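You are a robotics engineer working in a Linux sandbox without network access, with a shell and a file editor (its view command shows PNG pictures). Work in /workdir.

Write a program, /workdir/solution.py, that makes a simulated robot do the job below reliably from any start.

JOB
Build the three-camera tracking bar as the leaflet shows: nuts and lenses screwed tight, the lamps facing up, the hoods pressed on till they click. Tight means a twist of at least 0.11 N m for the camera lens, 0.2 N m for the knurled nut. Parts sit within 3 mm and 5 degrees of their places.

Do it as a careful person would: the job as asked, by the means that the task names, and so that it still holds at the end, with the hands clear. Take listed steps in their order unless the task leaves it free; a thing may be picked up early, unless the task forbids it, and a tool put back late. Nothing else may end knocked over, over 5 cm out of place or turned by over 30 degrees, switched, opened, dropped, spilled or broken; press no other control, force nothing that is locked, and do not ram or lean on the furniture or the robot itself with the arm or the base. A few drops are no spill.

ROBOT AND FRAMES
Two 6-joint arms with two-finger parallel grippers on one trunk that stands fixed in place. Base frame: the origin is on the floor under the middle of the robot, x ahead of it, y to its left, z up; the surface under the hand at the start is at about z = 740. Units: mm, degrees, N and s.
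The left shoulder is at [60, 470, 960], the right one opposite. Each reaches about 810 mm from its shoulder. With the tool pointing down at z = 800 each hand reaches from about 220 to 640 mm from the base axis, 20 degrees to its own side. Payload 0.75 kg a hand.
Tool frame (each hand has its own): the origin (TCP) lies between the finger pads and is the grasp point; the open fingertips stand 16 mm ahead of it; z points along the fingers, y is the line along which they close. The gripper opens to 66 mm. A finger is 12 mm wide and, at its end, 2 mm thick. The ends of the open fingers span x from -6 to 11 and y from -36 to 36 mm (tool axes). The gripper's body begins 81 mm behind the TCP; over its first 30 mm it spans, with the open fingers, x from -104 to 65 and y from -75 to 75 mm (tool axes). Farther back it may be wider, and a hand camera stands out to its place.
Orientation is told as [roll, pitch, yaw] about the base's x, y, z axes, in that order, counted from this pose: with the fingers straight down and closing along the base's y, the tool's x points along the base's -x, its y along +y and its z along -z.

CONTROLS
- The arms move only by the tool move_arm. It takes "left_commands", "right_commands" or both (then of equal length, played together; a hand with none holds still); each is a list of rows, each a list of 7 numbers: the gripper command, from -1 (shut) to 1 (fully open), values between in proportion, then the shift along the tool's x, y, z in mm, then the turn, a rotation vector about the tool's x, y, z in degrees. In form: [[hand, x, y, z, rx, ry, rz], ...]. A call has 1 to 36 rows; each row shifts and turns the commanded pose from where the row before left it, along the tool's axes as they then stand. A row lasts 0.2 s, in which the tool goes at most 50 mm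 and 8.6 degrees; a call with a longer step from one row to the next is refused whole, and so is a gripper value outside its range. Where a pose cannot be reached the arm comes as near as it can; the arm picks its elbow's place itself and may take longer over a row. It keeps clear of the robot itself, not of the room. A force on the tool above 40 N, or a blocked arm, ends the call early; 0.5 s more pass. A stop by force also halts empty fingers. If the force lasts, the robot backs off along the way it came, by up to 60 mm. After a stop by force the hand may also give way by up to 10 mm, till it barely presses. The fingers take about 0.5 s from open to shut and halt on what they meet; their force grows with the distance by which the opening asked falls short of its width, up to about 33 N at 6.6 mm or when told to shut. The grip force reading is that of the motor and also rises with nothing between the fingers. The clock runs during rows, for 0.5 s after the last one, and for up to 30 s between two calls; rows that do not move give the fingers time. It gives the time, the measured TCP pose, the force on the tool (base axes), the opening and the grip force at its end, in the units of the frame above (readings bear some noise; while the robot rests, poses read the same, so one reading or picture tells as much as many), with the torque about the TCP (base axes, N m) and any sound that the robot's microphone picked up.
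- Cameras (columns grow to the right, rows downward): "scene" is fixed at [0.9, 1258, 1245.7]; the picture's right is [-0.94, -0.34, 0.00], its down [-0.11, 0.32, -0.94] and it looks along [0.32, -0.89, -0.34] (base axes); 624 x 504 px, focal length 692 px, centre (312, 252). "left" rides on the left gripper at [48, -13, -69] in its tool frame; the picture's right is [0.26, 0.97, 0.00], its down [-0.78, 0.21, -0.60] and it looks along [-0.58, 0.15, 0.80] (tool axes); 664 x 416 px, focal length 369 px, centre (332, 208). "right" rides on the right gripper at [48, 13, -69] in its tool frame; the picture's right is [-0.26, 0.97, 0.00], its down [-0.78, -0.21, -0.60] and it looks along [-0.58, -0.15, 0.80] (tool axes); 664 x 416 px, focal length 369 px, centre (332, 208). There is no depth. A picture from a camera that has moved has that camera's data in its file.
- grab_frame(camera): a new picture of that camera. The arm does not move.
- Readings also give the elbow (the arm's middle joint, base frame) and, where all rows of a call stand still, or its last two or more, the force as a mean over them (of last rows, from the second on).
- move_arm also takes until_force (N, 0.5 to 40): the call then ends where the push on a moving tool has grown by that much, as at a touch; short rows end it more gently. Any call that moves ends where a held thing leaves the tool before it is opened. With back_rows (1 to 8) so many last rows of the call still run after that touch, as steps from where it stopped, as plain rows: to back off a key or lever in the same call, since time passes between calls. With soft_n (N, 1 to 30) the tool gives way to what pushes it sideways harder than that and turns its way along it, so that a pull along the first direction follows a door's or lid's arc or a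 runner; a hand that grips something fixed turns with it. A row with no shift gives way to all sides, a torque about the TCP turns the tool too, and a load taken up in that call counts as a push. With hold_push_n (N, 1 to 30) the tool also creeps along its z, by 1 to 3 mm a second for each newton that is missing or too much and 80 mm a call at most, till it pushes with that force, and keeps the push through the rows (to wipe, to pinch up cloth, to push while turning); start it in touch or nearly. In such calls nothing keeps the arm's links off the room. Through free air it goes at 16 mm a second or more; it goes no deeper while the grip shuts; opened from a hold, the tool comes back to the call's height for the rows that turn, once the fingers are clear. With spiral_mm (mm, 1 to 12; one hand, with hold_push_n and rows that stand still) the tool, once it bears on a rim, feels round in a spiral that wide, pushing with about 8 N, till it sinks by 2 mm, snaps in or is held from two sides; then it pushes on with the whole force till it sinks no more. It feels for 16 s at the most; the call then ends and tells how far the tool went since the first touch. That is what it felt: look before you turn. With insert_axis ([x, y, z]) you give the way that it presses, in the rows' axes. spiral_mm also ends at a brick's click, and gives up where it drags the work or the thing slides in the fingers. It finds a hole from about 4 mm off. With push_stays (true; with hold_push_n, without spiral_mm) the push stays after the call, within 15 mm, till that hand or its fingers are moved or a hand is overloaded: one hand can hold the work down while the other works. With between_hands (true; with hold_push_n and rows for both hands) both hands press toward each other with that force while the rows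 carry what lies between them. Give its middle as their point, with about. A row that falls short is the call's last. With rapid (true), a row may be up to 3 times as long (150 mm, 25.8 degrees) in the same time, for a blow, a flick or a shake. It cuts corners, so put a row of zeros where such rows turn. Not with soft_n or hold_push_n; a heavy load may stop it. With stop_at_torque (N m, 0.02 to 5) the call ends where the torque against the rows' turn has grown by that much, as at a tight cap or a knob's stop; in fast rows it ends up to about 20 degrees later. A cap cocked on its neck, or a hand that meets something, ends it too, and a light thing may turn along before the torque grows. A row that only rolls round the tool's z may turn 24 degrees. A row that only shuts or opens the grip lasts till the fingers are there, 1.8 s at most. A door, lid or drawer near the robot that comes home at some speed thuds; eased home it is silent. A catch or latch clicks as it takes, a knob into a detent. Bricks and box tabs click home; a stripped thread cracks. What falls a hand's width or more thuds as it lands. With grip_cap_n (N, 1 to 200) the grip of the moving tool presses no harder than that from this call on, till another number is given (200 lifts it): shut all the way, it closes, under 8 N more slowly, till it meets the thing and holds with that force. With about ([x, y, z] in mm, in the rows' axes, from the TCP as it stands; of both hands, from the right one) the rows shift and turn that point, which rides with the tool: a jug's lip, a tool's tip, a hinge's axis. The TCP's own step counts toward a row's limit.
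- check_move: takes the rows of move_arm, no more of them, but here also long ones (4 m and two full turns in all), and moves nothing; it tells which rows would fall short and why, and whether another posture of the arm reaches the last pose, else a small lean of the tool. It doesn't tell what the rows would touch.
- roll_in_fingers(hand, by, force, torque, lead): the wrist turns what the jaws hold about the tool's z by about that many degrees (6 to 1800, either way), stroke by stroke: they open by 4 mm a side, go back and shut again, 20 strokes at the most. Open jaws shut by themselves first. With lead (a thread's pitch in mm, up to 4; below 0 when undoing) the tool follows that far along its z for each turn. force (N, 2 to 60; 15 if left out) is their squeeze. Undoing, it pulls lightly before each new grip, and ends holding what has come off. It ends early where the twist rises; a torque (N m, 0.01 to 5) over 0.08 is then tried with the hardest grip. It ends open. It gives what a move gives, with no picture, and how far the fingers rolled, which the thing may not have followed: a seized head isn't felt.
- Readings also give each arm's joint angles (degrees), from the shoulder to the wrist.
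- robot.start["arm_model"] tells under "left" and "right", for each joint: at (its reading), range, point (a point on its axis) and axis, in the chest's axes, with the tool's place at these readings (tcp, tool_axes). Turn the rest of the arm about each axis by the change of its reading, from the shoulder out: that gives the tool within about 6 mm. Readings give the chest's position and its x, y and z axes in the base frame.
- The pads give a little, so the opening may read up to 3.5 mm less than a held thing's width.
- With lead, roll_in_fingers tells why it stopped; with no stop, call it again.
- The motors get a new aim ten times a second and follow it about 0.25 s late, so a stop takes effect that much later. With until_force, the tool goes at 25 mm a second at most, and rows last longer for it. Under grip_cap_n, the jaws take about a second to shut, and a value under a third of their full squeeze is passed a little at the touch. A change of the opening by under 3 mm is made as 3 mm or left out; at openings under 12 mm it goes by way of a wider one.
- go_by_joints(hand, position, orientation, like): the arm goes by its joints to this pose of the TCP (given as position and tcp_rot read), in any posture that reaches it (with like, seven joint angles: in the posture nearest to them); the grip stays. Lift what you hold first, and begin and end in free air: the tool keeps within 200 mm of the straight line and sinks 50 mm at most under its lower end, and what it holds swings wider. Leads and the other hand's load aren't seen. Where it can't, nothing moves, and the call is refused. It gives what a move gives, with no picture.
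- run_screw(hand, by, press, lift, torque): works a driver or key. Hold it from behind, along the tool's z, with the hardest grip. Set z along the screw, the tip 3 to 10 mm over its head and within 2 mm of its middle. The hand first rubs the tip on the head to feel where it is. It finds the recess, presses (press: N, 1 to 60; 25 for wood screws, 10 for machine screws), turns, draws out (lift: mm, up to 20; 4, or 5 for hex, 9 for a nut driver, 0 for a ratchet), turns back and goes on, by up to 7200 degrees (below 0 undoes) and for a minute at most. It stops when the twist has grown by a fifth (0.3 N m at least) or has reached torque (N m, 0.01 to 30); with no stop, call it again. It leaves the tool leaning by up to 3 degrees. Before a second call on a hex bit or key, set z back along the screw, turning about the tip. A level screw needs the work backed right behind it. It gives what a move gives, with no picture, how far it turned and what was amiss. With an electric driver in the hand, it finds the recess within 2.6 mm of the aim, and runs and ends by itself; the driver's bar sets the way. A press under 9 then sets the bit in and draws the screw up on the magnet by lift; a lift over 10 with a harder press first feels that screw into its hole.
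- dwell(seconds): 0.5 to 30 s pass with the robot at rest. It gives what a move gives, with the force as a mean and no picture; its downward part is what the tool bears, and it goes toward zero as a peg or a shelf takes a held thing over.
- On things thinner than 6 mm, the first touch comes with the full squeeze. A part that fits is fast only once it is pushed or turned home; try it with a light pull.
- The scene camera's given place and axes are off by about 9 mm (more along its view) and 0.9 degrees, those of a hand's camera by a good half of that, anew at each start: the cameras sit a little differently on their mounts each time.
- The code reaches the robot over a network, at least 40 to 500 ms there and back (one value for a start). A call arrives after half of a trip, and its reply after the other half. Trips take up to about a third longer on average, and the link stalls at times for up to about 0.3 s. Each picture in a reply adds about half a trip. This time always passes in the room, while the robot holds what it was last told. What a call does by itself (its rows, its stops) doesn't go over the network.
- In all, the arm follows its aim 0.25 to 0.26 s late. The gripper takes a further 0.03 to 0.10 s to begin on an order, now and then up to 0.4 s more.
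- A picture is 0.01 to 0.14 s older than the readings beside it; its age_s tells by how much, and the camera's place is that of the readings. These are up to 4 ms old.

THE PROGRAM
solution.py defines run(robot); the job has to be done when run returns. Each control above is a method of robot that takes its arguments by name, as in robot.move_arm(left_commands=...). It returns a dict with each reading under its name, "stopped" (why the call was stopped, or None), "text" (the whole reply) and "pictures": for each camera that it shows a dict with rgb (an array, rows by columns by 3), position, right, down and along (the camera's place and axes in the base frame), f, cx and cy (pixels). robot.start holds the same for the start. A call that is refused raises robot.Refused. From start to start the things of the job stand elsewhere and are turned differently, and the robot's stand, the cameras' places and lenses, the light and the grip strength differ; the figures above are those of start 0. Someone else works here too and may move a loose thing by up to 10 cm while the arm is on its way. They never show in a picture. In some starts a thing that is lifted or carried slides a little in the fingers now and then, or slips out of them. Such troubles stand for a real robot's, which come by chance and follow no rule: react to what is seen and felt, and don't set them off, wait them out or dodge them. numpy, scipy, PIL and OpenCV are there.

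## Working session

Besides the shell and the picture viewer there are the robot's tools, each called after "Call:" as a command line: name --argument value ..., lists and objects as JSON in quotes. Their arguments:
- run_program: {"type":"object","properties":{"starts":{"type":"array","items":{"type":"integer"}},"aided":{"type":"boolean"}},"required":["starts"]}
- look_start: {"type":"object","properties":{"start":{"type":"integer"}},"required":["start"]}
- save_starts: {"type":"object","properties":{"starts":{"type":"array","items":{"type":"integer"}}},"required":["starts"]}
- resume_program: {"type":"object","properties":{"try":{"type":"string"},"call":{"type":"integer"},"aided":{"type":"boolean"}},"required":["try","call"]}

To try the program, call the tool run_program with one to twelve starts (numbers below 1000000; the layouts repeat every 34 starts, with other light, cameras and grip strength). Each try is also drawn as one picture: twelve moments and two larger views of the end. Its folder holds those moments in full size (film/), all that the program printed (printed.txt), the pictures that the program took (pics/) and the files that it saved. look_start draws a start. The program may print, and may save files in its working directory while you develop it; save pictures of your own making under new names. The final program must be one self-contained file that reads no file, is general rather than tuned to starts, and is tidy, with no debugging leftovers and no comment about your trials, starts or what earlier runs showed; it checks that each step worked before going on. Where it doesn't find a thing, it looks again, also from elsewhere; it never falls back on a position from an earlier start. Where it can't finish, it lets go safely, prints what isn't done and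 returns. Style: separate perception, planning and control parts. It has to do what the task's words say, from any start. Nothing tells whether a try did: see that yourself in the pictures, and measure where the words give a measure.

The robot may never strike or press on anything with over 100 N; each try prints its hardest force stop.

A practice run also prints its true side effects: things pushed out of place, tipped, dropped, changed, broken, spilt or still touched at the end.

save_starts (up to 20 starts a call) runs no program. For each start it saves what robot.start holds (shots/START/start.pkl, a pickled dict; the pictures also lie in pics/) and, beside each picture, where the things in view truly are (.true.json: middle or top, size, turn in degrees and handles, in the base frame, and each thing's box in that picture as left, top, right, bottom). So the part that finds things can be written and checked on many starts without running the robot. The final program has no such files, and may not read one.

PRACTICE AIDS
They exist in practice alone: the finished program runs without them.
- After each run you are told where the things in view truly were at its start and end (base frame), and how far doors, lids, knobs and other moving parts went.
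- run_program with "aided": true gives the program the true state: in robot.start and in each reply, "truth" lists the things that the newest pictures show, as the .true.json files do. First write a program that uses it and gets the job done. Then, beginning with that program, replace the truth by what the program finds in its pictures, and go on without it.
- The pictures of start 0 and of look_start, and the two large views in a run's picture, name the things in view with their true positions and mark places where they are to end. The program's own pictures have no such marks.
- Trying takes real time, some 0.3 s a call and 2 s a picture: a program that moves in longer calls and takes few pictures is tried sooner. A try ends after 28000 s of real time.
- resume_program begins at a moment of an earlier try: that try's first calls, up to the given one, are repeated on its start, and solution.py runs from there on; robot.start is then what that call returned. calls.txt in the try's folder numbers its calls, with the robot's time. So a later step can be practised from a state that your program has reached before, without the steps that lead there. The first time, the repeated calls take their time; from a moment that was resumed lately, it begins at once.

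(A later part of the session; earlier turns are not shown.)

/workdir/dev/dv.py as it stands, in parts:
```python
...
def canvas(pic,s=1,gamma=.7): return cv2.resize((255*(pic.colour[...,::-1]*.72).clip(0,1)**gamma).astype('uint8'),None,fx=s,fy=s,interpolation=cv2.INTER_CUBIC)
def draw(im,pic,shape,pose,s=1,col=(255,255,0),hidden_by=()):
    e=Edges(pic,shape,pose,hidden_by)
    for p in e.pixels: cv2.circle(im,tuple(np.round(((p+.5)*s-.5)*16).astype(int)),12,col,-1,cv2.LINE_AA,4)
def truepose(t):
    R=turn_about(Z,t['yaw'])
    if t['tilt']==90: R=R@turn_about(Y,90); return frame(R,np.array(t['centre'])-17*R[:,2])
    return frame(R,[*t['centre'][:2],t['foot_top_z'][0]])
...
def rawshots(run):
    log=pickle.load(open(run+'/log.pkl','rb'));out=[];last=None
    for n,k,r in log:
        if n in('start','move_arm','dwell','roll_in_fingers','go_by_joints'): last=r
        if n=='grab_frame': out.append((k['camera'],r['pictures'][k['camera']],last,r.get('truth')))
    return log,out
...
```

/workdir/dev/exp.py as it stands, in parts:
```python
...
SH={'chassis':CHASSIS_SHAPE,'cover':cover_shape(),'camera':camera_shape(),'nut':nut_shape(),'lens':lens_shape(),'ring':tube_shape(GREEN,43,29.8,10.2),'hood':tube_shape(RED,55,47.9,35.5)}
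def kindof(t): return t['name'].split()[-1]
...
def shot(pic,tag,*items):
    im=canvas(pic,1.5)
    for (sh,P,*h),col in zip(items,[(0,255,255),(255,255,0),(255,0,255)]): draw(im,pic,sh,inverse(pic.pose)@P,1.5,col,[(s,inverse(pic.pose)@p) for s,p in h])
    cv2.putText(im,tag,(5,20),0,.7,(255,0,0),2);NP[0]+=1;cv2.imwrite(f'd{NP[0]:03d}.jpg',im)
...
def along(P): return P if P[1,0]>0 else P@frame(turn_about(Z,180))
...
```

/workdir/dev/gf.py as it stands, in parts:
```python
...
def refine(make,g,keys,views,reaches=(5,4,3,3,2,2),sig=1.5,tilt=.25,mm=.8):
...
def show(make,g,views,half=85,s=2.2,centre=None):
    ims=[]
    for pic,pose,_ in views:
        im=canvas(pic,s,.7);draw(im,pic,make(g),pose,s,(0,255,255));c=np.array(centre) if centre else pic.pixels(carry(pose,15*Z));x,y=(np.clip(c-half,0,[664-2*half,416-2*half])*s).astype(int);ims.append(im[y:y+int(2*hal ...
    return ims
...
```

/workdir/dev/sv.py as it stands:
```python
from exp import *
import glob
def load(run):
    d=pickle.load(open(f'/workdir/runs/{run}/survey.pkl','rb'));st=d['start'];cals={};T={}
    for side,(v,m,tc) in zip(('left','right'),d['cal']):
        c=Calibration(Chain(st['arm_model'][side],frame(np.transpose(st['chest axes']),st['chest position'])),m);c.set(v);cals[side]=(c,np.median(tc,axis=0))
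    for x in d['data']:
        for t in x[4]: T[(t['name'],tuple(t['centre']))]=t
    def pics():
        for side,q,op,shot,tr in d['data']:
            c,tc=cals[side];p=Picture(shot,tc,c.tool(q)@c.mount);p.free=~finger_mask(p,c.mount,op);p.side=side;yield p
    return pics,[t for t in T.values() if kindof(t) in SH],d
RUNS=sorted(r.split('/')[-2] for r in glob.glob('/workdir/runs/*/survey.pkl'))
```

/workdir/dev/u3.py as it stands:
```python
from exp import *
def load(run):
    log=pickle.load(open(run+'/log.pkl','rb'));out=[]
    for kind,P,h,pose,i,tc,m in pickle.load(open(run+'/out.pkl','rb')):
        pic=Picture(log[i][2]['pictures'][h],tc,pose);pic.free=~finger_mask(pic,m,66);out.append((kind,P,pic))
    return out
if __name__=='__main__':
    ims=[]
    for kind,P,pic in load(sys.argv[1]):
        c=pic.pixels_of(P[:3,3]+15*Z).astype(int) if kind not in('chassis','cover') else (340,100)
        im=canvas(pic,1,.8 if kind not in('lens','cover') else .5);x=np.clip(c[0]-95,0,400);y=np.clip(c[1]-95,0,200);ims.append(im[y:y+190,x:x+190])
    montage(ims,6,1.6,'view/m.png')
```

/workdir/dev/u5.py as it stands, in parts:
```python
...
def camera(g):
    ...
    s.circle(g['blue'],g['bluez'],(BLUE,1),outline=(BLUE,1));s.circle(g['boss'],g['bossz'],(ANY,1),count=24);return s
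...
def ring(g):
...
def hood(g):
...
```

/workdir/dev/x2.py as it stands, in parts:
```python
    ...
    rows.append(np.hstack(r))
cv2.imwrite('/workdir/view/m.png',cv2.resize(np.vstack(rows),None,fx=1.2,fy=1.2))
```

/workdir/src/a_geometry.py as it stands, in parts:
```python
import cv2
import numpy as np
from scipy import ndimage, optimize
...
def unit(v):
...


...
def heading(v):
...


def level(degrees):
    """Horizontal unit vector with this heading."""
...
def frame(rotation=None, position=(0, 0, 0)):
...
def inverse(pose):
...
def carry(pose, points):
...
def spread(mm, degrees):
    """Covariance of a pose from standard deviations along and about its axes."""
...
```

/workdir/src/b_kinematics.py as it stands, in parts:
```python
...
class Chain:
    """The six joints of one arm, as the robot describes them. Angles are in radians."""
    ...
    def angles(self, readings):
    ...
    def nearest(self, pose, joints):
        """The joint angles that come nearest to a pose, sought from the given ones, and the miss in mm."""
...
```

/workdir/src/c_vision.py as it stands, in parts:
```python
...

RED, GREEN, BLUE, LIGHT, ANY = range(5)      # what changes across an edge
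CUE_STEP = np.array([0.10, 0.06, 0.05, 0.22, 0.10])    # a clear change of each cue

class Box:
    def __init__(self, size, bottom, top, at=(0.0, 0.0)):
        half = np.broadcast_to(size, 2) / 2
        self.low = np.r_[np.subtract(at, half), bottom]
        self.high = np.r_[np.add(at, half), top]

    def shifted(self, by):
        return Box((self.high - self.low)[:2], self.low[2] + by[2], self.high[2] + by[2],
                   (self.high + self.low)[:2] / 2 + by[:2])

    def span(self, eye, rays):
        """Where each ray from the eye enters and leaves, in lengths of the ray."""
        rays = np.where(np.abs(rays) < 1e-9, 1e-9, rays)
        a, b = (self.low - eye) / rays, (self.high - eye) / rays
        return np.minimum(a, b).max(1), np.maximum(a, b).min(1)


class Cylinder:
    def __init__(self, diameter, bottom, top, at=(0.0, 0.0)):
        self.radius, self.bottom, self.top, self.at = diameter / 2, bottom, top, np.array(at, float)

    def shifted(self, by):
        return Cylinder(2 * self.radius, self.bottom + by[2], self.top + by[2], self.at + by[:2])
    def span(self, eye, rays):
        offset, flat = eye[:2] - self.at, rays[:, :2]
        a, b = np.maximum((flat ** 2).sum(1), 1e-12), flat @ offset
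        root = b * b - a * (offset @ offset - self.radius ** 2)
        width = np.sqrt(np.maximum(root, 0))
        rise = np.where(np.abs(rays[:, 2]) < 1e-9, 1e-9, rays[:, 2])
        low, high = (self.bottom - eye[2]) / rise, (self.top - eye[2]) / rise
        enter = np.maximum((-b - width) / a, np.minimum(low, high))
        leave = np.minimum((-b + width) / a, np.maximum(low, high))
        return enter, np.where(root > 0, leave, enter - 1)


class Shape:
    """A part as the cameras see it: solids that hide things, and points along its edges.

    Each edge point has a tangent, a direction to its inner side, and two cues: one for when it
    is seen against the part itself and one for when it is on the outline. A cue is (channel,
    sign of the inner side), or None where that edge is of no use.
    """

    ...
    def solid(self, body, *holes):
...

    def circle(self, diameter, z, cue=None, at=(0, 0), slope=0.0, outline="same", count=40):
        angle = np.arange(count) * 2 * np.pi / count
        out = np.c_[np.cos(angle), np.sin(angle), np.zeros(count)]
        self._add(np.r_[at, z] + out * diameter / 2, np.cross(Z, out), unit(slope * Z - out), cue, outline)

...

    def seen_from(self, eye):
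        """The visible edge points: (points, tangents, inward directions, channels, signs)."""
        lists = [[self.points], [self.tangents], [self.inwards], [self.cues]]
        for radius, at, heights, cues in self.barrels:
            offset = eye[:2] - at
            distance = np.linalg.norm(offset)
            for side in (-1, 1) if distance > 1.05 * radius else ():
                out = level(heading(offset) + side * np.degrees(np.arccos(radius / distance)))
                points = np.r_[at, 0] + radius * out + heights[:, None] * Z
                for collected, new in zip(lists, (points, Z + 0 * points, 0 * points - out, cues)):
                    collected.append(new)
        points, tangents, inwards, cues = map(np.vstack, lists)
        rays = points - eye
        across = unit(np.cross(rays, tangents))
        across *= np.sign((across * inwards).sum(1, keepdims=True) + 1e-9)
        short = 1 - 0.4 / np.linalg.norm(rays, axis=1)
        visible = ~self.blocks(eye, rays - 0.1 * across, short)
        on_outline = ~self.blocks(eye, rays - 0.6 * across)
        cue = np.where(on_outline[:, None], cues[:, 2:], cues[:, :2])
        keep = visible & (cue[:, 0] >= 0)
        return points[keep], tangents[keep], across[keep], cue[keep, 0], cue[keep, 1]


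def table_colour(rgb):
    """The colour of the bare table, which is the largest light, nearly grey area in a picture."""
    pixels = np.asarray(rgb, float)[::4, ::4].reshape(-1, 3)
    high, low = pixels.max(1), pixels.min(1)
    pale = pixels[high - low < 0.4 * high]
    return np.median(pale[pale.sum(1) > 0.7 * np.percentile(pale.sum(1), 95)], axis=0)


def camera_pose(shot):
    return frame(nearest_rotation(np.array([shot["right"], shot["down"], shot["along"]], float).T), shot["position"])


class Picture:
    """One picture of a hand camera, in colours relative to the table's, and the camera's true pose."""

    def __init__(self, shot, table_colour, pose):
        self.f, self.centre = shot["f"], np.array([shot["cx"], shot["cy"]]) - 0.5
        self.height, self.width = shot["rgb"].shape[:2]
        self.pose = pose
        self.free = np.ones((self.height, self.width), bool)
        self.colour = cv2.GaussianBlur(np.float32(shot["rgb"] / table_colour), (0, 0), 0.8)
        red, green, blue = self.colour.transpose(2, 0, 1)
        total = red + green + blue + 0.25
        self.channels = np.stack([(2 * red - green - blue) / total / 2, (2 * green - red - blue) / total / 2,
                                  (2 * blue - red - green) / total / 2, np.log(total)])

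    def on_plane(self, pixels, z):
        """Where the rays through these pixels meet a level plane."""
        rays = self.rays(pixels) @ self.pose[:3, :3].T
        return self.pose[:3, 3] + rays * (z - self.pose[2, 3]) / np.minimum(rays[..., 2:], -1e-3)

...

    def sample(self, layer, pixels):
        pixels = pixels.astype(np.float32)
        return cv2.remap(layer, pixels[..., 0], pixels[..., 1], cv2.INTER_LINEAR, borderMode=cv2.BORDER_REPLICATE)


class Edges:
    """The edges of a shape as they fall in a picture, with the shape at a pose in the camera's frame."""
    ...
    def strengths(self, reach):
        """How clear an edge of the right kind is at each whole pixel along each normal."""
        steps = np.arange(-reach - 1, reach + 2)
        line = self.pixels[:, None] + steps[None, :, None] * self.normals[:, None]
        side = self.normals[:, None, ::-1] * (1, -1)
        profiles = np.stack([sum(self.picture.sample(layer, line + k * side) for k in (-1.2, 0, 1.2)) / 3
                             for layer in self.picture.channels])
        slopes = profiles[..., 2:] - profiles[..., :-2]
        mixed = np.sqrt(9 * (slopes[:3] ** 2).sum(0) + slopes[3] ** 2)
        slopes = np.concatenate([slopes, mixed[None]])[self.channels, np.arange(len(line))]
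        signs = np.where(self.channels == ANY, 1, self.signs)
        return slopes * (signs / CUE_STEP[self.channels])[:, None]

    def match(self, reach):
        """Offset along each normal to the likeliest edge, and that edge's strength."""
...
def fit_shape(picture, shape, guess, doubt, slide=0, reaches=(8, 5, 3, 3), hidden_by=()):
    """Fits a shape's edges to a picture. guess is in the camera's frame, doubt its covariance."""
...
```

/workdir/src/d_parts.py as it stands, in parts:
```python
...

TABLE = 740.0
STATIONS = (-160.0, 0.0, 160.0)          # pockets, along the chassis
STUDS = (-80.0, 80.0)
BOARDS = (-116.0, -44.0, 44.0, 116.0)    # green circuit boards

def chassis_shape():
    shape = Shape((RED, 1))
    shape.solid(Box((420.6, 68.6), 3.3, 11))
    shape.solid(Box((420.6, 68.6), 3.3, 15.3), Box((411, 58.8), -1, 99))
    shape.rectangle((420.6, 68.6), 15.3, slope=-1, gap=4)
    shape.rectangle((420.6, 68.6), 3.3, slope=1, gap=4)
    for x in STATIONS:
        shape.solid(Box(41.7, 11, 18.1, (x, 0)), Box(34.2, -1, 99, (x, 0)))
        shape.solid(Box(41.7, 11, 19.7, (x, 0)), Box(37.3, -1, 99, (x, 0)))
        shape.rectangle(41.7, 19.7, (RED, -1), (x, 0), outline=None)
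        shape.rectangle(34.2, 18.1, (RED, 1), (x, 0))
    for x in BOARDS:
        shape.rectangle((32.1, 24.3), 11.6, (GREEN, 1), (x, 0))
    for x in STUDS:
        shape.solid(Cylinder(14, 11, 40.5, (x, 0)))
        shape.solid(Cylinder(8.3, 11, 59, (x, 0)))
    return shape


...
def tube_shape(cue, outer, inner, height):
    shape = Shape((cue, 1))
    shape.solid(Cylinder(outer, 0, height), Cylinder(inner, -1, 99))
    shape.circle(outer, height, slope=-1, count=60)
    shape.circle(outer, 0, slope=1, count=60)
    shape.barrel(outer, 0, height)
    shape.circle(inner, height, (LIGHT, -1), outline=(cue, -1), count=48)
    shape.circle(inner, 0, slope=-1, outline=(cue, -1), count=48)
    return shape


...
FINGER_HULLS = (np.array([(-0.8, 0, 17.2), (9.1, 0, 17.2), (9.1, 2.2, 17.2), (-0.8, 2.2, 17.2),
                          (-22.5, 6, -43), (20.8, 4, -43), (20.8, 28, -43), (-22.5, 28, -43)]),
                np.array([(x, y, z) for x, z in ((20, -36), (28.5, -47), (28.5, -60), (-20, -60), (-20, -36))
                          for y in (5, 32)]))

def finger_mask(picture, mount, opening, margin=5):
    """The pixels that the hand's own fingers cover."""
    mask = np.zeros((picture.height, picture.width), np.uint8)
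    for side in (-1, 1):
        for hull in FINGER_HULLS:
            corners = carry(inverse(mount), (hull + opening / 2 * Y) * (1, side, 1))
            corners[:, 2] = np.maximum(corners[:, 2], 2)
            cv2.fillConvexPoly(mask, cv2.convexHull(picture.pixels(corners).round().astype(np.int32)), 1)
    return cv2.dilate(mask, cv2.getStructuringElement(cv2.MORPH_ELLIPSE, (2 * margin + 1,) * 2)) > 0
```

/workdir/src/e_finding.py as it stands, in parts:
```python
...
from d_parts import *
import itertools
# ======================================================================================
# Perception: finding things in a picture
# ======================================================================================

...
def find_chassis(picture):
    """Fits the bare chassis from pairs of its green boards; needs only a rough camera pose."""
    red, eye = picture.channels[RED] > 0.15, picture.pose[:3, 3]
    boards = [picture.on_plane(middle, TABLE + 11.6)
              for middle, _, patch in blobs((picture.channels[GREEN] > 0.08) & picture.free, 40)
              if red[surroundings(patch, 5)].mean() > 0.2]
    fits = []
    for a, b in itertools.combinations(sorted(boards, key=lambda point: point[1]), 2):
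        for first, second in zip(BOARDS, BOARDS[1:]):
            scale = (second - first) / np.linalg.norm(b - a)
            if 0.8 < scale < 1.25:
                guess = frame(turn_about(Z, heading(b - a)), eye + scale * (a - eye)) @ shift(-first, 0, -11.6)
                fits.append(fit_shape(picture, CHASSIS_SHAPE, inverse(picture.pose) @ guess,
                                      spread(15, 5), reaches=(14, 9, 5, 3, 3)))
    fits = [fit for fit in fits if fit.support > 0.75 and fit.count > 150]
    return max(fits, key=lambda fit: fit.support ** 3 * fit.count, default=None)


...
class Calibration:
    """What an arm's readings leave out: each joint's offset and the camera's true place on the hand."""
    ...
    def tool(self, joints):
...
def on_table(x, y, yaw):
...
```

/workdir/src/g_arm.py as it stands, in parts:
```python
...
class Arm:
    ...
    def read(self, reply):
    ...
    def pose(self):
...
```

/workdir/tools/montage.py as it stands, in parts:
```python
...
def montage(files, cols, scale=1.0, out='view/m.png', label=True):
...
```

```bash
cd /workdir; python - <<'E'
import re
p='src/c_vision.py';s=open(p).read()
s=s.replace('''RED, GREEN, BLUE, LIGHT, ANY = range(5)''','''TABLE = 740.0
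TABLE_NEAR, TABLE_FAR, TABLE_SIDE = 205.0, 790.0, 640.0    # the part of the table where things may lie

RED, GREEN, BLUE, LIGHT, ANY = range(5)''')
s=s.replace('''        return np.minimum(a, b).max(1), np.maximum(a, b).min(1)
''','''        return np.minimum(a, b).max(1), np.maximum(a, b).min(1)

    def corners(self):
        return np.array(list(itertools.product(*zip(self.low, self.high))))

    def distance(self, points):
        return outside(np.maximum(self.low - points, points - self.high))
''')
s=s.replace('''        return enter, np.where(root > 0, leave, enter - 1)
''','''        return enter, np.where(root > 0, leave, enter - 1)

    def corners(self):
        return np.array([np.r_[self.at, z] + self.radius * level(angle)
                         for angle in range(0, 360, 30) for z in (self.bottom, self.top)])

    def distance(self, points):
        return outside(np.c_[np.linalg.norm(points[:, :2] - self.at, axis=1) - self.radius,
                             np.maximum(self.bottom - points[:, 2], points[:, 2] - self.top)])
''')
s=s.replace('''class Box:
''','''def outside(excess):
    """Signed distance to a solid, from how far points lie beyond each pair of its faces."""
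    return np.linalg.norm(np.maximum(excess, 0), axis=1) + np.minimum(excess.max(1), 0)


class Box:
''',1)
s=s.replace('''    def seen_from(self, eye):''','''    def distance(self, points):
        return np.min([body.distance(points) for body, _ in self.solids], axis=0)

    def seen_from(self, eye):''')
a=s.index('def table_colour(rgb)');b=s.index('def camera_pose')
s=s[:a]+'''def over_table(points, margin=0.0):
    x, y = points[..., 0], points[..., 1]
    return (x > TABLE_NEAR + margin) & (x < TABLE_FAR - margin) & (np.abs(y) < TABLE_SIDE - margin)


'''+s[b:]
a=s.index('    def __init__(self, shot, table_colour, pose)');b=s.index('    def on_plane')
s=s[:a]+'''    def __init__(self, shot, pose, hulls=()):
        """hulls are the corners, in the base frame, of things that ride along in front of the camera."""
        self.f, self.centre = shot["f"], np.array([shot["cx"], shot["cy"]]) - 0.5
        self.height, self.width = shot["rgb"].shape[:2]
        self.pose = pose
        self.free = ~self.covered(hulls, 5)
        self.colour = cv2.GaussianBlur(np.float32(shot["rgb"] / self.table_colour(shot["rgb"])), (0, 0), 0.8)
        red, green, blue = self.colour.transpose(2, 0, 1)
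        total = red + green + blue + 0.25
        self.channels = np.stack([(2 * red - green - blue) / total / 2, (2 * green - red - blue) / total / 2,
                                  (2 * blue - red - green) / total / 2, np.log(total)])

    def table_colour(self, rgb):
        """The colour of the bare table: the largest light, nearly grey area where the table should be."""
        rows, columns = np.mgrid[:self.height:4, :self.width:4].reshape(2, -1)
        pixels = rgb[rows, columns] + 1.0
        pale = (np.ptp(pixels, axis=1) < 0.4 * pixels.max(1)) & self.free[rows, columns]
        placed = pale & over_table(self.on_plane(np.c_[columns, rows], TABLE), 40)
        pixels = pixels[placed if placed.sum() > 300 else pale]
        return np.median(pixels[pixels.sum(1) > 0.7 * np.percentile(pixels.sum(1), 90)], axis=0)

    def covered(self, hulls, margin=0):
        """The pixels that these convex bodies cover, each given by its corners."""
        mask = np.zeros((self.height, self.width), np.uint8)
        for hull in hulls:
            corners = carry(inverse(self.pose), hull)
            near, far = corners[corners[:, 2] < 3], corners[corners[:, 2] >= 3]
            cuts = [a + (b - a) * (3 - a[2]) / (b[2] - a[2]) for a in near for b in far]
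            if len(far):
                pixels = self.pixels(np.vstack([far] + cuts)).round().astype(np.int32)
                cv2.fillConvexPoly(mask, cv2.convexHull(pixels), 1)
        return grown(mask, margin)

'''+s[b:]
s=s.replace('''def camera_pose(shot)''','''def grown(mask, margin):
    return cv2.dilate(mask.astype(np.uint8), cv2.getStructuringElement(cv2.MORPH_ELLIPSE, (2 * margin + 1,) * 2)) > 0


def camera_pose(shot)''')
open(p,'w').write(s)
p='src/a_geometry.py';s=open(p).read()
s=s.replace('import cv2\n','import itertools\n\nimport cv2\n');open(p,'w').write(s)
p='src/d_parts.py';s=open(p).read()
s=s.replace('TABLE = 740.0\n','')
a=s.index('def finger_mask')
s=s[:a]+'''def finger_hulls(tool, opening):
    return [carry(tool, (hull + opening / 2 * Y) * (1, side, 1)) for side in (-1, 1) for hull in FINGER_HULLS]
'''
s=s.replace('''    for x in STATIONS:
        shape.solid(Cylinder(46.5, 32.9, 35.7, (x, 0)), Cylinder(44.4, 0, 99, (x, 0)))
''','''    for x in STATIONS:
        shape.solid(Cylinder(46.5, 32.9, 35.7, (x, 0)), Cylinder(44.4, 0, 99, (x, 0)))
''')
open(p,'w').write(s)
p='dev/sv.py';s=open(p).read()
s=s.replace("p=Picture(shot,tc,c.tool(q)@c.mount);p.free=~finger_mask(p,c.mount,op);","p=Picture(shot,c.tool(q)@c.mount,finger_hulls(c.tool(q),op));")
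open(p,'w').write(s)
E
cd dev; cat > x4.py <<'E'
from sv import *
# per edge-group statistics at fitted true poses
from collections import defaultdict
st=defaultdict(list);t0=time.time();nf=0
for run in RUNS:
    pics,T,d=load(run);P0=[truepose(t) for t in T]
    for p in pics():
        back=inverse(p.pose)
        for t,P in zip(T,P0):
            k=kindof(t);c=carry(back,t['centre'])
            if c[2]<50 or np.linalg.norm(c)>480 and k not in('cover','chassis'): continue
            A=np.kron(np.eye(2),P[:3,:3].T)
            hid=[(SH[kindof(u)],back@Q) for u,Q in zip(T,P0) if u is not t and np.linalg.norm(Q[:3,3]-P[:3,3])<260]
            if len(Edges(p,SH[k],back@P,hid).points)<.6*len(SH[k].seen_from(inverse(back@P)[:3,3])[0]): continue
            f=fit_shape(p,SH[k],back@P,A@spread((6,6,1.5),(.4,.4,5))@A.T,14,hidden_by=hid);nf+=1
            Q=p.pose@f.pose;st[k].append((f.support,f.count,np.linalg.norm(c),*(Q[:3,3]-P[:3,3])))
print(time.time()-t0,nf)
for k,v in st.items():
    v=np.array(v);print(k,len(v),'support',np.percentile(v[:,0],[0,5,25,50,90]),'err sd',v[:,3:].std(0))
E
python x4.py
```

```text
13.991698026657104 439
chassis 43 support [0.83 0.87 0.97 1.   1.  ] err sd [2.14 4.15 0.48]
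camera 80 support [0.29 0.66 0.81 0.86 0.94] err sd [2.6  4.1  0.34]
lens 74 support [0.26 0.64 0.84 0.92 0.99] err sd [2.88 3.56 0.55]
nut 59 support [0.57 0.8  0.87 0.92 0.96] err sd [2.78 3.94 0.43]
cover 40 support [0.73 0.8  0.94 0.96 0.99] err sd [2.29 3.86 0.58]
ring 68 support [0.25 0.62 0.71 0.76 0.8 ] err sd [3.49 4.32 0.23]
hood 75 support [0.73 0.8  0.86 0.91 0.97] err sd [2.95 3.81 0.26]
```

```bash
cd /workdir/dev; cat > x5.py <<'E'
from sv import *
from collections import defaultdict
st=defaultdict(list);ims=[]
for run in RUNS:
    pics,T,d=load(run);P0=[truepose(t) for t in T]
    for p in pics():
        back=inverse(p.pose)
        for t,P in zip(T,P0):
            k=kindof(t);c=carry(back,t['centre'])
            if c[2]<50 or np.linalg.norm(c)>480 or k=='chassis': continue
            A=np.kron(np.eye(2),P[:3,:3].T)
            hid=[(SH[kindof(u)],back@Q) for u,Q in zip(T,P0) if u is not t and np.linalg.norm(Q[:3,3]-P[:3,3])<260]
            if len(Edges(p,SH[k],back@P,hid).points)<.6*len(SH[k].seen_from(inverse(back@P)[:3,3])[0]): continue
            f=fit_shape(p,SH[k],back@P,A@spread((6,6,1.5),(.4,.4,5))@A.T,14,hidden_by=hid)
            if f.support<.62:
                im=canvas(p,3);draw(im,p,SH[k],f.pose,3,hidden_by=hid);x,y=(3*p.pixels(c)).astype(int);ims.append(np.pad(im,((120,120),(120,120),(0,0)))[max(y,0):y+240,max(x,0):x+240].copy());cv2.putText(ims[-1],f'{k} {f.support:.2f}',(3,15),0,.5,(0,0,255));continue
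            e=Edges(p,SH[k],f.pose,hid);o,s=e.match(3)
            for pt,ch,sg,oo,ss in zip(e.points,e.channels,e.signs,o,s):
                r=np.hypot(*pt[:2]) if k not in('cover',) else 0
                if k=='camera' and r>12: r=17
                z=round(pt[2],1);z=z if abs(SH[k].points[:,2]-z).min()<.06 else -1
                st[k,round(r),z,int(ch),int(sg)].append(((abs(oo)<1.3)*min(1,2*ss),oo*np.linalg.norm(c)/p.f if ss>.3 and abs(oo)<2 else np.nan))
for k in sorted(st):
    v=np.array(st[k])
    if len(v)>100: print(k[0],k[1],float(k[2]),'RGBLA'[k[3]],k[4],len(v),'%.2f %.2f'%(v[:,0].mean(),np.nanmedian(v[:,1])))
montage([i for i in ims if i.size],6,1,'/workdir/view/m.png')
E
python x5.py
```

```text
camera 6 37.0 B 1 2959 0.98 0.34
camera 10 35.8 A 1 1754 0.67 -0.05
camera 17 0.2 A 1 1430 0.69 0.00
camera 17 28.2 A 1 2943 0.92 0.10
cover 0 0.0 L -1 2941 0.98 0.20
cover 0 32.9 L -1 3203 0.97 0.22
cover 0 32.9 A 1 2811 0.99 0.04
cover 0 33.0 L -1 988 0.90 0.54
cover 0 33.0 A 1 3107 0.86 0.45
hood 24 35.5 L -1 3321 0.78 0.69
hood 27 -1.0 R 1 136 0.78 0.89
hood 27 0.0 R 1 222 0.96 0.64
hood 27 35.5 R 1 300 0.82 0.73
hood 28 -1.0 R 1 960 0.70 0.92
hood 28 0.0 R 1 1727 0.94 0.68
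hood 28 35.5 R 1 2258 0.81 0.71
lens 10 33.8 B 1 805 0.55 -0.34
lens 10 33.8 L -1 135 0.74 0.04
lens 13 -1.0 L -1 1070 0.96 0.14
lens 13 0.4 L -1 1528 0.97 0.06
lens 13 33.7 L -1 1497 0.91 0.19
lens 14 -1.0 L -1 1066 0.91 0.11
lens 14 13.9 L 1 1265 0.90 -0.34
lens 14 15.7 L 1 1230 0.92 -0.33
nut 4 16.0 L -1 1140 0.96 0.53
nut 13 -1.0 A 1 553 0.93 -0.18
nut 13 5.8 A 1 1142 0.71 -0.02
nut 13 15.6 A 1 2240 0.97 -0.07
ring 15 10.2 L -1 2976 0.62 -0.11
ring 21 0.0 G 1 111 0.68 0.95
ring 21 10.2 G 1 160 0.61 0.89
ring 22 -1.0 G 1 918 0.93 0.43
ring 22 0.0 G 1 1703 0.69 0.91
ring 22 10.2 G 1 2103 0.75 0.60
```

View /workdir/view/m.png

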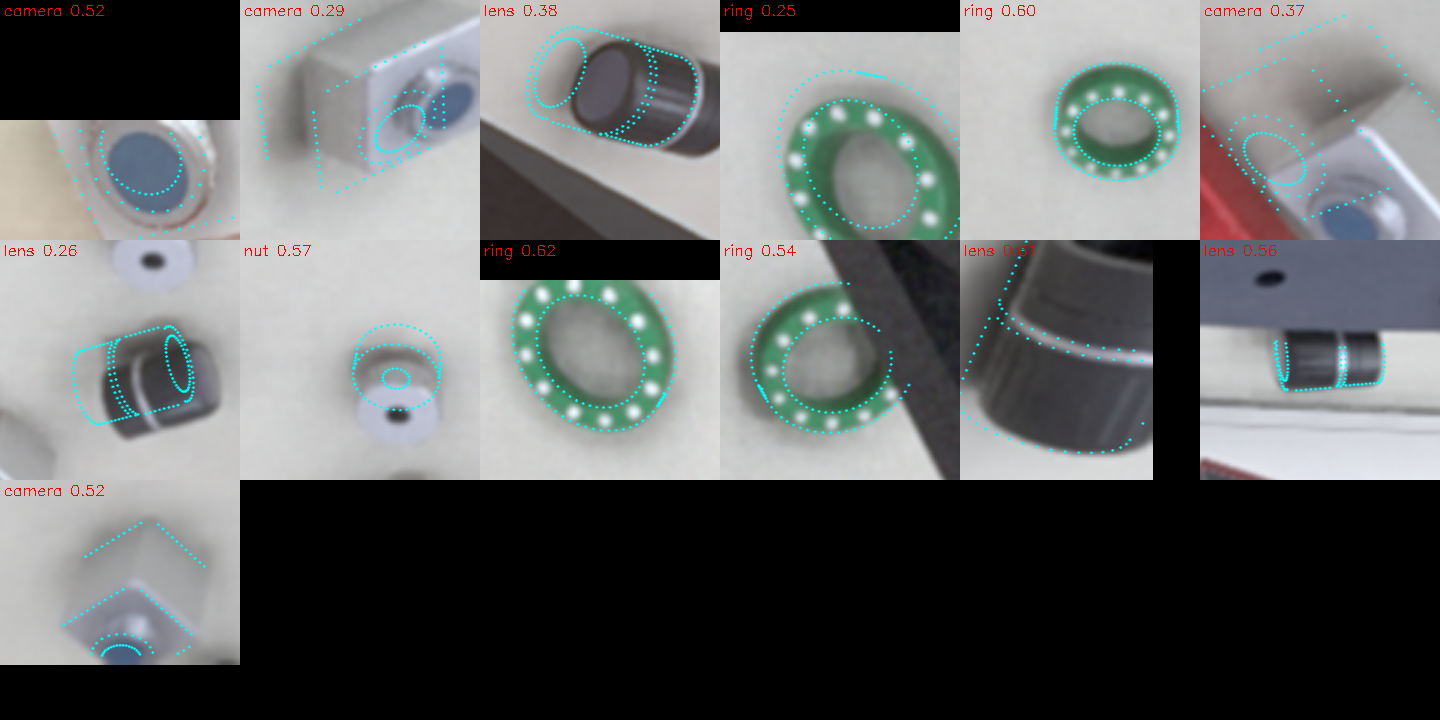

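```bash
cd /workdir; cp src/c_vision.py /tmp/c_vision_old.py; python - <<'E'
p='src/c_vision.py';s=open(p).read()
a=s.index('        self.colour = cv2.Gauss');b=s.index('    def table_colour')
s=s[:a]+'''        self.colour = cv2.GaussianBlur(np.float32(shot["rgb"] / self.table_colour(shot["rgb"])), (0, 0), 0.8)
        self.layers = self.colour @ np.float32([(1, -0.5, -0.5), (-0.5, 1, -0.5), (-0.5, -0.5, 1), (1, 1, 1)]).T
        self.light = self.layers[..., LIGHT] / 3
        self.tints = self.layers[..., :3].transpose(2, 0, 1) / (3 * self.light + 0.25)

'''+s[b:]
a=s.index('        profiles = np.stack([sum(');b=s.index('        mixed = np.sqrt')
s=s[:a]+'''        profiles = sum(self.picture.sample(line + k * side) for k in (-1.2, 0, 1.2)).transpose(2, 0, 1) / 3
        brightness = ndimage.uniform_filter1d(profiles[LIGHT], 15, axis=1, mode="nearest")[:, 1:-1] + 0.25
        slopes = (profiles[..., 2:] - profiles[..., :-2]) / brightness
'''+s[b:]
s=s.replace('def sample(self, layer, pixels)','def sample(self, pixels)').replace('cv2.remap(layer, ','cv2.remap(self.layers, ')
open(p,'w').write(s)
p='src/e_finding.py';s=open(p).read()
s=s.replace('picture.channels[','picture.tints[');open(p,'w').write(s)
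E
cd dev; python - <<'E'
s=open('sv.py').read()
s+='''
def shifted_truth(run):
    "truth poses moved by the common offset of this run's calibration"
    pics,T,d=load(run);ch=[t for t in T if kindof(t)=='chassis'][0];out=[]
    for i,p in enumerate(pics()):
        if i>=d['n']: break
        f=find_chassis(p)
        if f and f.count>250: out.append(along(p.pose@f.pose))
    P=np.mean(out,0);C=along(truepose(ch));D=on_table(*P[:2,3],heading(P[:3,0]))@inverse(C)
    return [D@truepose(t) for t in T]
'''
open('sv.py','w').write(s)
for f in('x4.py','x5.py'):
    s=open(f).read().replace('P0=[truepose(t) for t in T]','P0=shifted_truth(run)');open(f,'w').write(s)
E
python x4.py; python x5.py
```

```text
24.854071140289307 443
chassis 44 support [0.85 0.94 0.99 1.   1.  ] err sd [0.88 0.9  0.51]
camera 81 support [0.4  0.63 0.79 0.84 0.93] err sd [2.49 2.3  0.38]
lens 75 support [0.34 0.72 0.86 0.95 1.  ] err sd [3.08 2.33 0.61]
nut 58 support [0.74 0.79 0.88 0.91 0.96] err sd [2.26 2.79 0.43]
cover 39 support [0.9  0.94 0.96 0.99 1.  ] err sd [1.31 1.13 0.54]
ring 68 support [0.49 0.58 0.66 0.7  0.78] err sd [2.68 2.07 0.19]
hood 78 support [0.78 0.84 0.88 0.92 0.99] err sd [3.64 1.92 0.25]
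camera 6 37.0 B 1 2964 0.91 0.27
camera 10 35.8 A 1 1756 0.70 -0.04
camera 17 0.2 A 1 1458 0.66 -0.00
camera 17 28.2 A 1 2947 0.92 0.10
cover 0 0.0 L -1 2941 0.98 0.10
cover 0 32.9 L -1 3202 0.97 0.12
cover 0 32.9 A 1 2811 0.99 0.05
cover 0 33.0 L -1 988 1.00 0.23
cover 0 33.0 A 1 3104 0.96 0.26
hood 24 35.5 L -1 3411 0.76 0.64
hood 27 -1.0 R 1 147 0.87 0.63
hood 27 0.0 R 1 226 0.97 0.43
hood 27 35.5 R 1 310 1.00 0.49
hood 28 -1.0 R 1 985 0.92 0.53
hood 28 0.0 R 1 1820 0.97 0.45
hood 28 35.5 R 1 2288 1.00 0.49
lens 10 33.8 B 1 943 0.58 -0.14
lens 10 33.8 L -1 135 0.74 -0.03
lens 13 -1.0 L -1 1125 0.97 0.03
lens 13 0.4 L -1 1600 0.99 -0.05
lens 13 33.7 L -1 1571 0.92 0.04
lens 14 -1.0 L -1 1122 0.92 -0.02
lens 14 13.9 L 1 1319 0.93 -0.26
lens 14 15.7 L 1 1288 0.95 -0.26
nut 4 16.0 L -1 1140 0.99 0.26
nut 13 -1.0 A 1 562 0.90 -0.14
nut 13 5.8 A 1 1159 0.69 -0.06
nut 13 15.6 A 1 2263 0.97 -0.04
ring 15 10.2 L -1 2855 0.56 -0.48
ring 21 10.2 G 1 159 0.85 0.72
ring 22 -1.0 G 1 846 0.92 0.34
ring 22 0.0 G 1 1626 0.67 0.86
ring 22 10.2 G 1 2010 0.80 0.48
```

```bash
cd /workdir/dev; cat gf.py | head -40; cat > x6.py <<'E'
from dv import *
log,out=rawshots('/workdir/runs/026_start0')
ims=[o[1]['rgb'][...,::-1].copy() for o in out]
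print(len(ims))
montage([ims[i][60:330,180:500] for i in(0,1,2,4,6,8,10,12)],4,1.2,'/workdir/view/m.png')
E
python x6.py
```

```text
from u3 import *
from scipy.spatial import cKDTree
def refine(make,g,keys,views,reaches=(5,4,3,3,2,2),sig=1.5,tilt=.25,mm=.8):
    "views: list of [pic,pose in camera,guess in camera]"
    for reach in reaches:
        H=np.eye(len(keys))/sig**2;b=np.zeros(len(keys));sup=[];sh=make(g);sh2=[make({**g,k:g[k]+.03}) for k in keys]
        for v in views:
            pic,pose,guess=v;B=(pic.pose@guess)[:3,:3].T;A_=np.kron(np.eye(2),B);doubt=A_@spread((5,5,mm),(tilt,tilt,5))@A_.T
            for it in range(2):
                A=np.linalg.inv(doubt);a=A@step_of(inverse(pose)@guess)
                e=Edges(pic,sh,pose);off,cl=e.match(reach);_,J=e.jacobian(pose);wt=cl.clip(0,1)*(cl>.15)/(1+(off/(reach/2))**2)**2
                A=A+J.T@(J*wt[:,None]);a=a+J.T@(wt*off)
                if not it: pose=v[1]=pose@nudge(np.linalg.solve(A,a))
            D=[]
            for s2 in sh2:
                e2=Edges(pic,s2,pose);d,i=cKDTree(np.c_[e2.points,e2.normals]).query(np.c_[e.points,e.normals]);D.append(np.where(d<0.2,((e2.pixels[i]-e.pixels)*e.normals).sum(1)/.03,0))
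            D=np.array(D).T;B=J.T@(D*wt[:,None]);H+=D.T@(D*wt[:,None])-B.T@np.linalg.solve(A,B);b+=D.T@(wt*off)-B.T@np.linalg.solve(A,a);sup.append(np.mean((abs(off)<1)&(cl>.15)))
        for k,x in zip(keys,np.linalg.solve(H,b)): g[k]+=x
    sd=np.sqrt(np.diag(np.linalg.inv(H)));print(np.round(sup,2),'z',np.round([(v[0].pose@v[1])[2,3]-(v[0].pose@v[2])[2,3] for v in views],1));print(', '.join(f'{k}={g[k]:.2f}({s:.2f})' for k,s in zip(keys,sd)))
def show(make,g,views,half=85,s=2.2,centre=None):
    ims=[]
    for pic,pose,_ in views:
        im=canvas(pic,s,.7);draw(im,pic,make(g),pose,s,(0,255,255));c=np.array(centre) if centre else pic.pixels(carry(pose,15*Z));x,y=(np.clip(c-half,0,[664-2*half,416-2*half])*s).astype(int);ims.append(im[y:y+int(2*half*s),x:x+int(2*half*s)])
    return ims
def views(V,kind,make=None,g=None):
    out=[]
    for k,P,pic in V:
        if k==kind:
            Q=sight(pic,kind,P,4,3);out.append([pic,inverse(pic.pose)@Q,inverse(pic.pose)@P])
    return out
20
```

View /workdir/view/m.png

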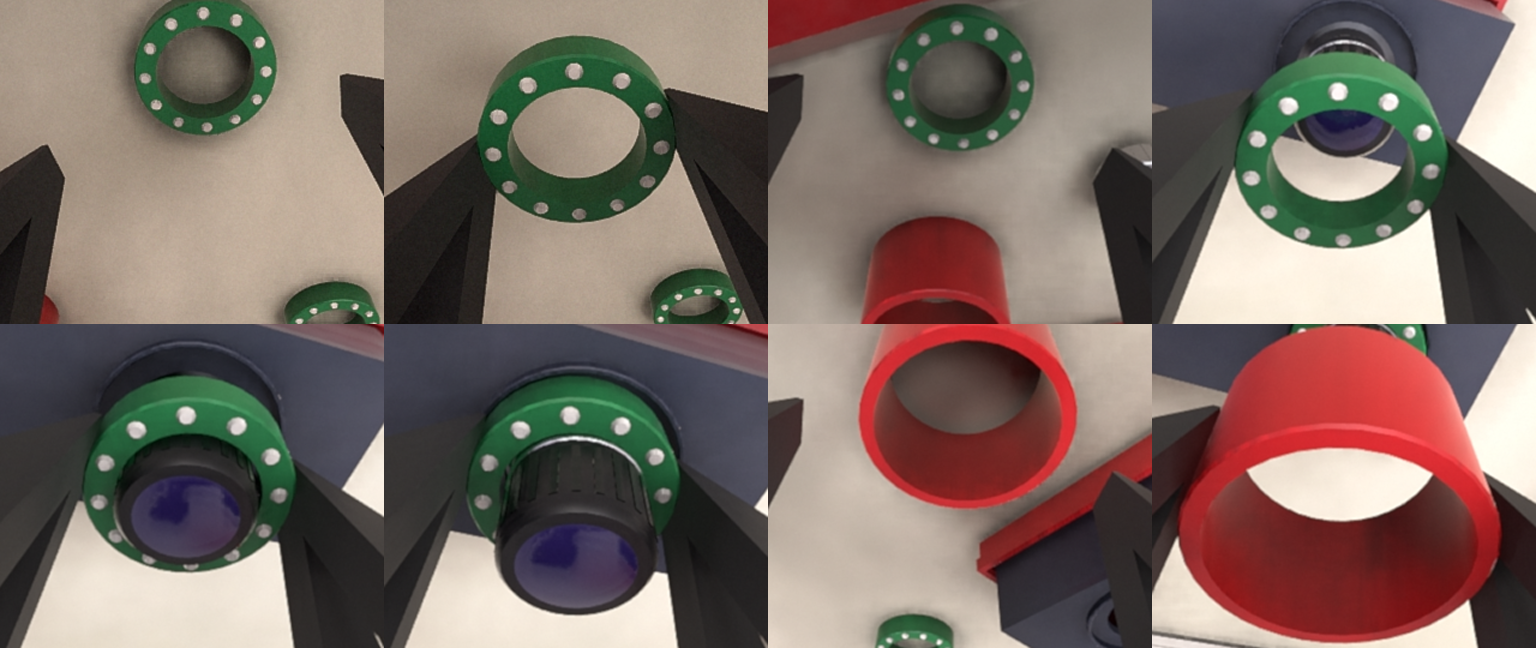

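```bash
cd /workdir; python - <<'E'
p='src/c_vision.py';s=open(p).read()
s=s.replace('''slope=0.0, outline="same", count=40):
        angle''','''slope=0.0, outline="same", count=40, hole=False):
        angle''').replace("np.cross(Z, out), unit(slope * Z - out), cue, outline)","np.cross(Z, out), unit(slope * Z + (out if hole else -out)),\n                  cue, outline)")
open(p,'w').write(s)
p='src/d_parts.py';s=open(p).read()
s=s.replace('''    shape.circle(inner, height, (LIGHT, -1), outline=(cue, -1), count=48)
    shape.circle(inner, 0, slope=-1, outline=(cue, -1), count=48)
''','''    shape.circle(inner, height, (cue, 1), count=48, hole=True)
    shape.circle(inner, 0, slope=1, count=48, hole=True)
''')
open(p,'w').write(s)
E
cd dev; sed -i 's/^from u3 import \*/from sv import */' gf.py; cat > x7.py <<'E'
from gf import *
V={'ring':[],'hood':[],'camera':[],'nut':[],'lens':[]}
for run in RUNS:
    pics,T,d=load(run);P0=shifted_truth(run)
    for p in pics():
        back=inverse(p.pose)
        for t,P in zip(T,P0):
            k=kindof(t);c=carry(back,t['centre'])
            if k not in('ring','hood') or c[2]<50 or np.linalg.norm(c)>300: continue
            if len(Edges(p,SH[k],back@P).points)<.95*len(SH[k].seen_from(inverse(back@P)[:3,3])[0]): continue
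            A=np.kron(np.eye(2),P[:3,:3].T);f=fit_shape(p,SH[k],back@P,A@spread((6,6,1.5),(.4,.4,5))@A.T,14)
            if f.support>.6: V[k].append([p,f.pose,back@P])
log,out=rawshots('/workdir/runs/026_start0');st=pickle.load(open('/workdir/runs/016_start0/log.pkl','rb'))[0][2];v,_=pickle.load(open('/workdir/runs/016_start0/cal.pkl','rb'))
cal={}
for side,(x,m,_) in zip(('left','right'),v): c=cal[side]=Calibration(Chain(st['arm_model'][side],frame(np.transpose(st['chest axes']),st['chest position'])),m);c.set(x)
def pic(i):
    side,shot,last,tr=out[i];c=cal[side];q=c.chain.nearest(camera_pose(shot)@inverse(c.given_mount),c.chain.angles(last[side+'_joint angles']))[0];T=c.tool(q)
    return Picture(shot,T@c.mount,finger_hulls(T,last[side+'_opening'])),T
for i,k,P in((0,'ring',on_table(282,-210,0)),(2,'ring',on_table(250,-20,0)),(10,'hood',on_table(327,-50,0)),(1,'ring',22),(3,'ring',22),(11,'hood',31)):
    p,T=pic(i);P=P if not np.isscalar(P) else frame(None,T[:3,3]-P*Z);f=fit_shape(p,SH[k],inverse(p.pose)@P,spread((6,6,2),(2,2,5)),14);print(i,k,f.support,f.count,(p.pose@f.pose)[:3,3]-P[:3,3]);V[k]+=[[p,f.pose,f.pose if i%2 else inverse(p.pose)@P]]
for k,cue,g in(('ring',GREEN,dict(outer=42.,inner=30.,height=9.)),('hood',RED,dict(outer=54.,inner=47.,height=35.5))):
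    make=lambda g:tube_shape(cue,**g);print(len(V[k]));refine(make,g,list(g),V[k],mm=1.5,tilt=1)
    montage(show(make,g,V[k][-6:],half=110,s=1.2),6,1,f'/workdir/view/{k}.png')
montage(['/workdir/view/ring.png','/workdir/view/hood.png'],1,1,'/workdir/view/m.png',False)
E
python x7.py
```

```text
0 ring 0.8898980407458214 156 [ 5.11 -0.63 -1.9 ]
2 ring 0.8781787410943619 156 [ 2.21  2.57 -0.85]
10 hood 0.8574987490192737 153 [ 3.87  1.42 -0.01]
1 ring 0.7360827832624739 129 [3.22 1.14 1.45]
3 ring 0.8324929449947611 124 [ 2.88 -0.3   4.32]
11 hood 0.47661172060155066 119 [ 3.22 -3.09  4.44]
4
[0.92 0.91 0.88 0.9 ] z [-1.2 -0.1  0.9  1.3]
outer=42.87(0.29), inner=29.98(0.21), height=9.58(0.14)
11
[0.7  0.95 0.99 0.89 0.9  0.92 0.96 0.98 0.93 0.97 0.65] z [-1.3 -1.5  1.2  0.3  0.3 -0.2  0.3 -1.2  0.7  2.3  2.7]
outer=54.71(0.11), inner=47.27(0.10), height=34.04(0.15)
```

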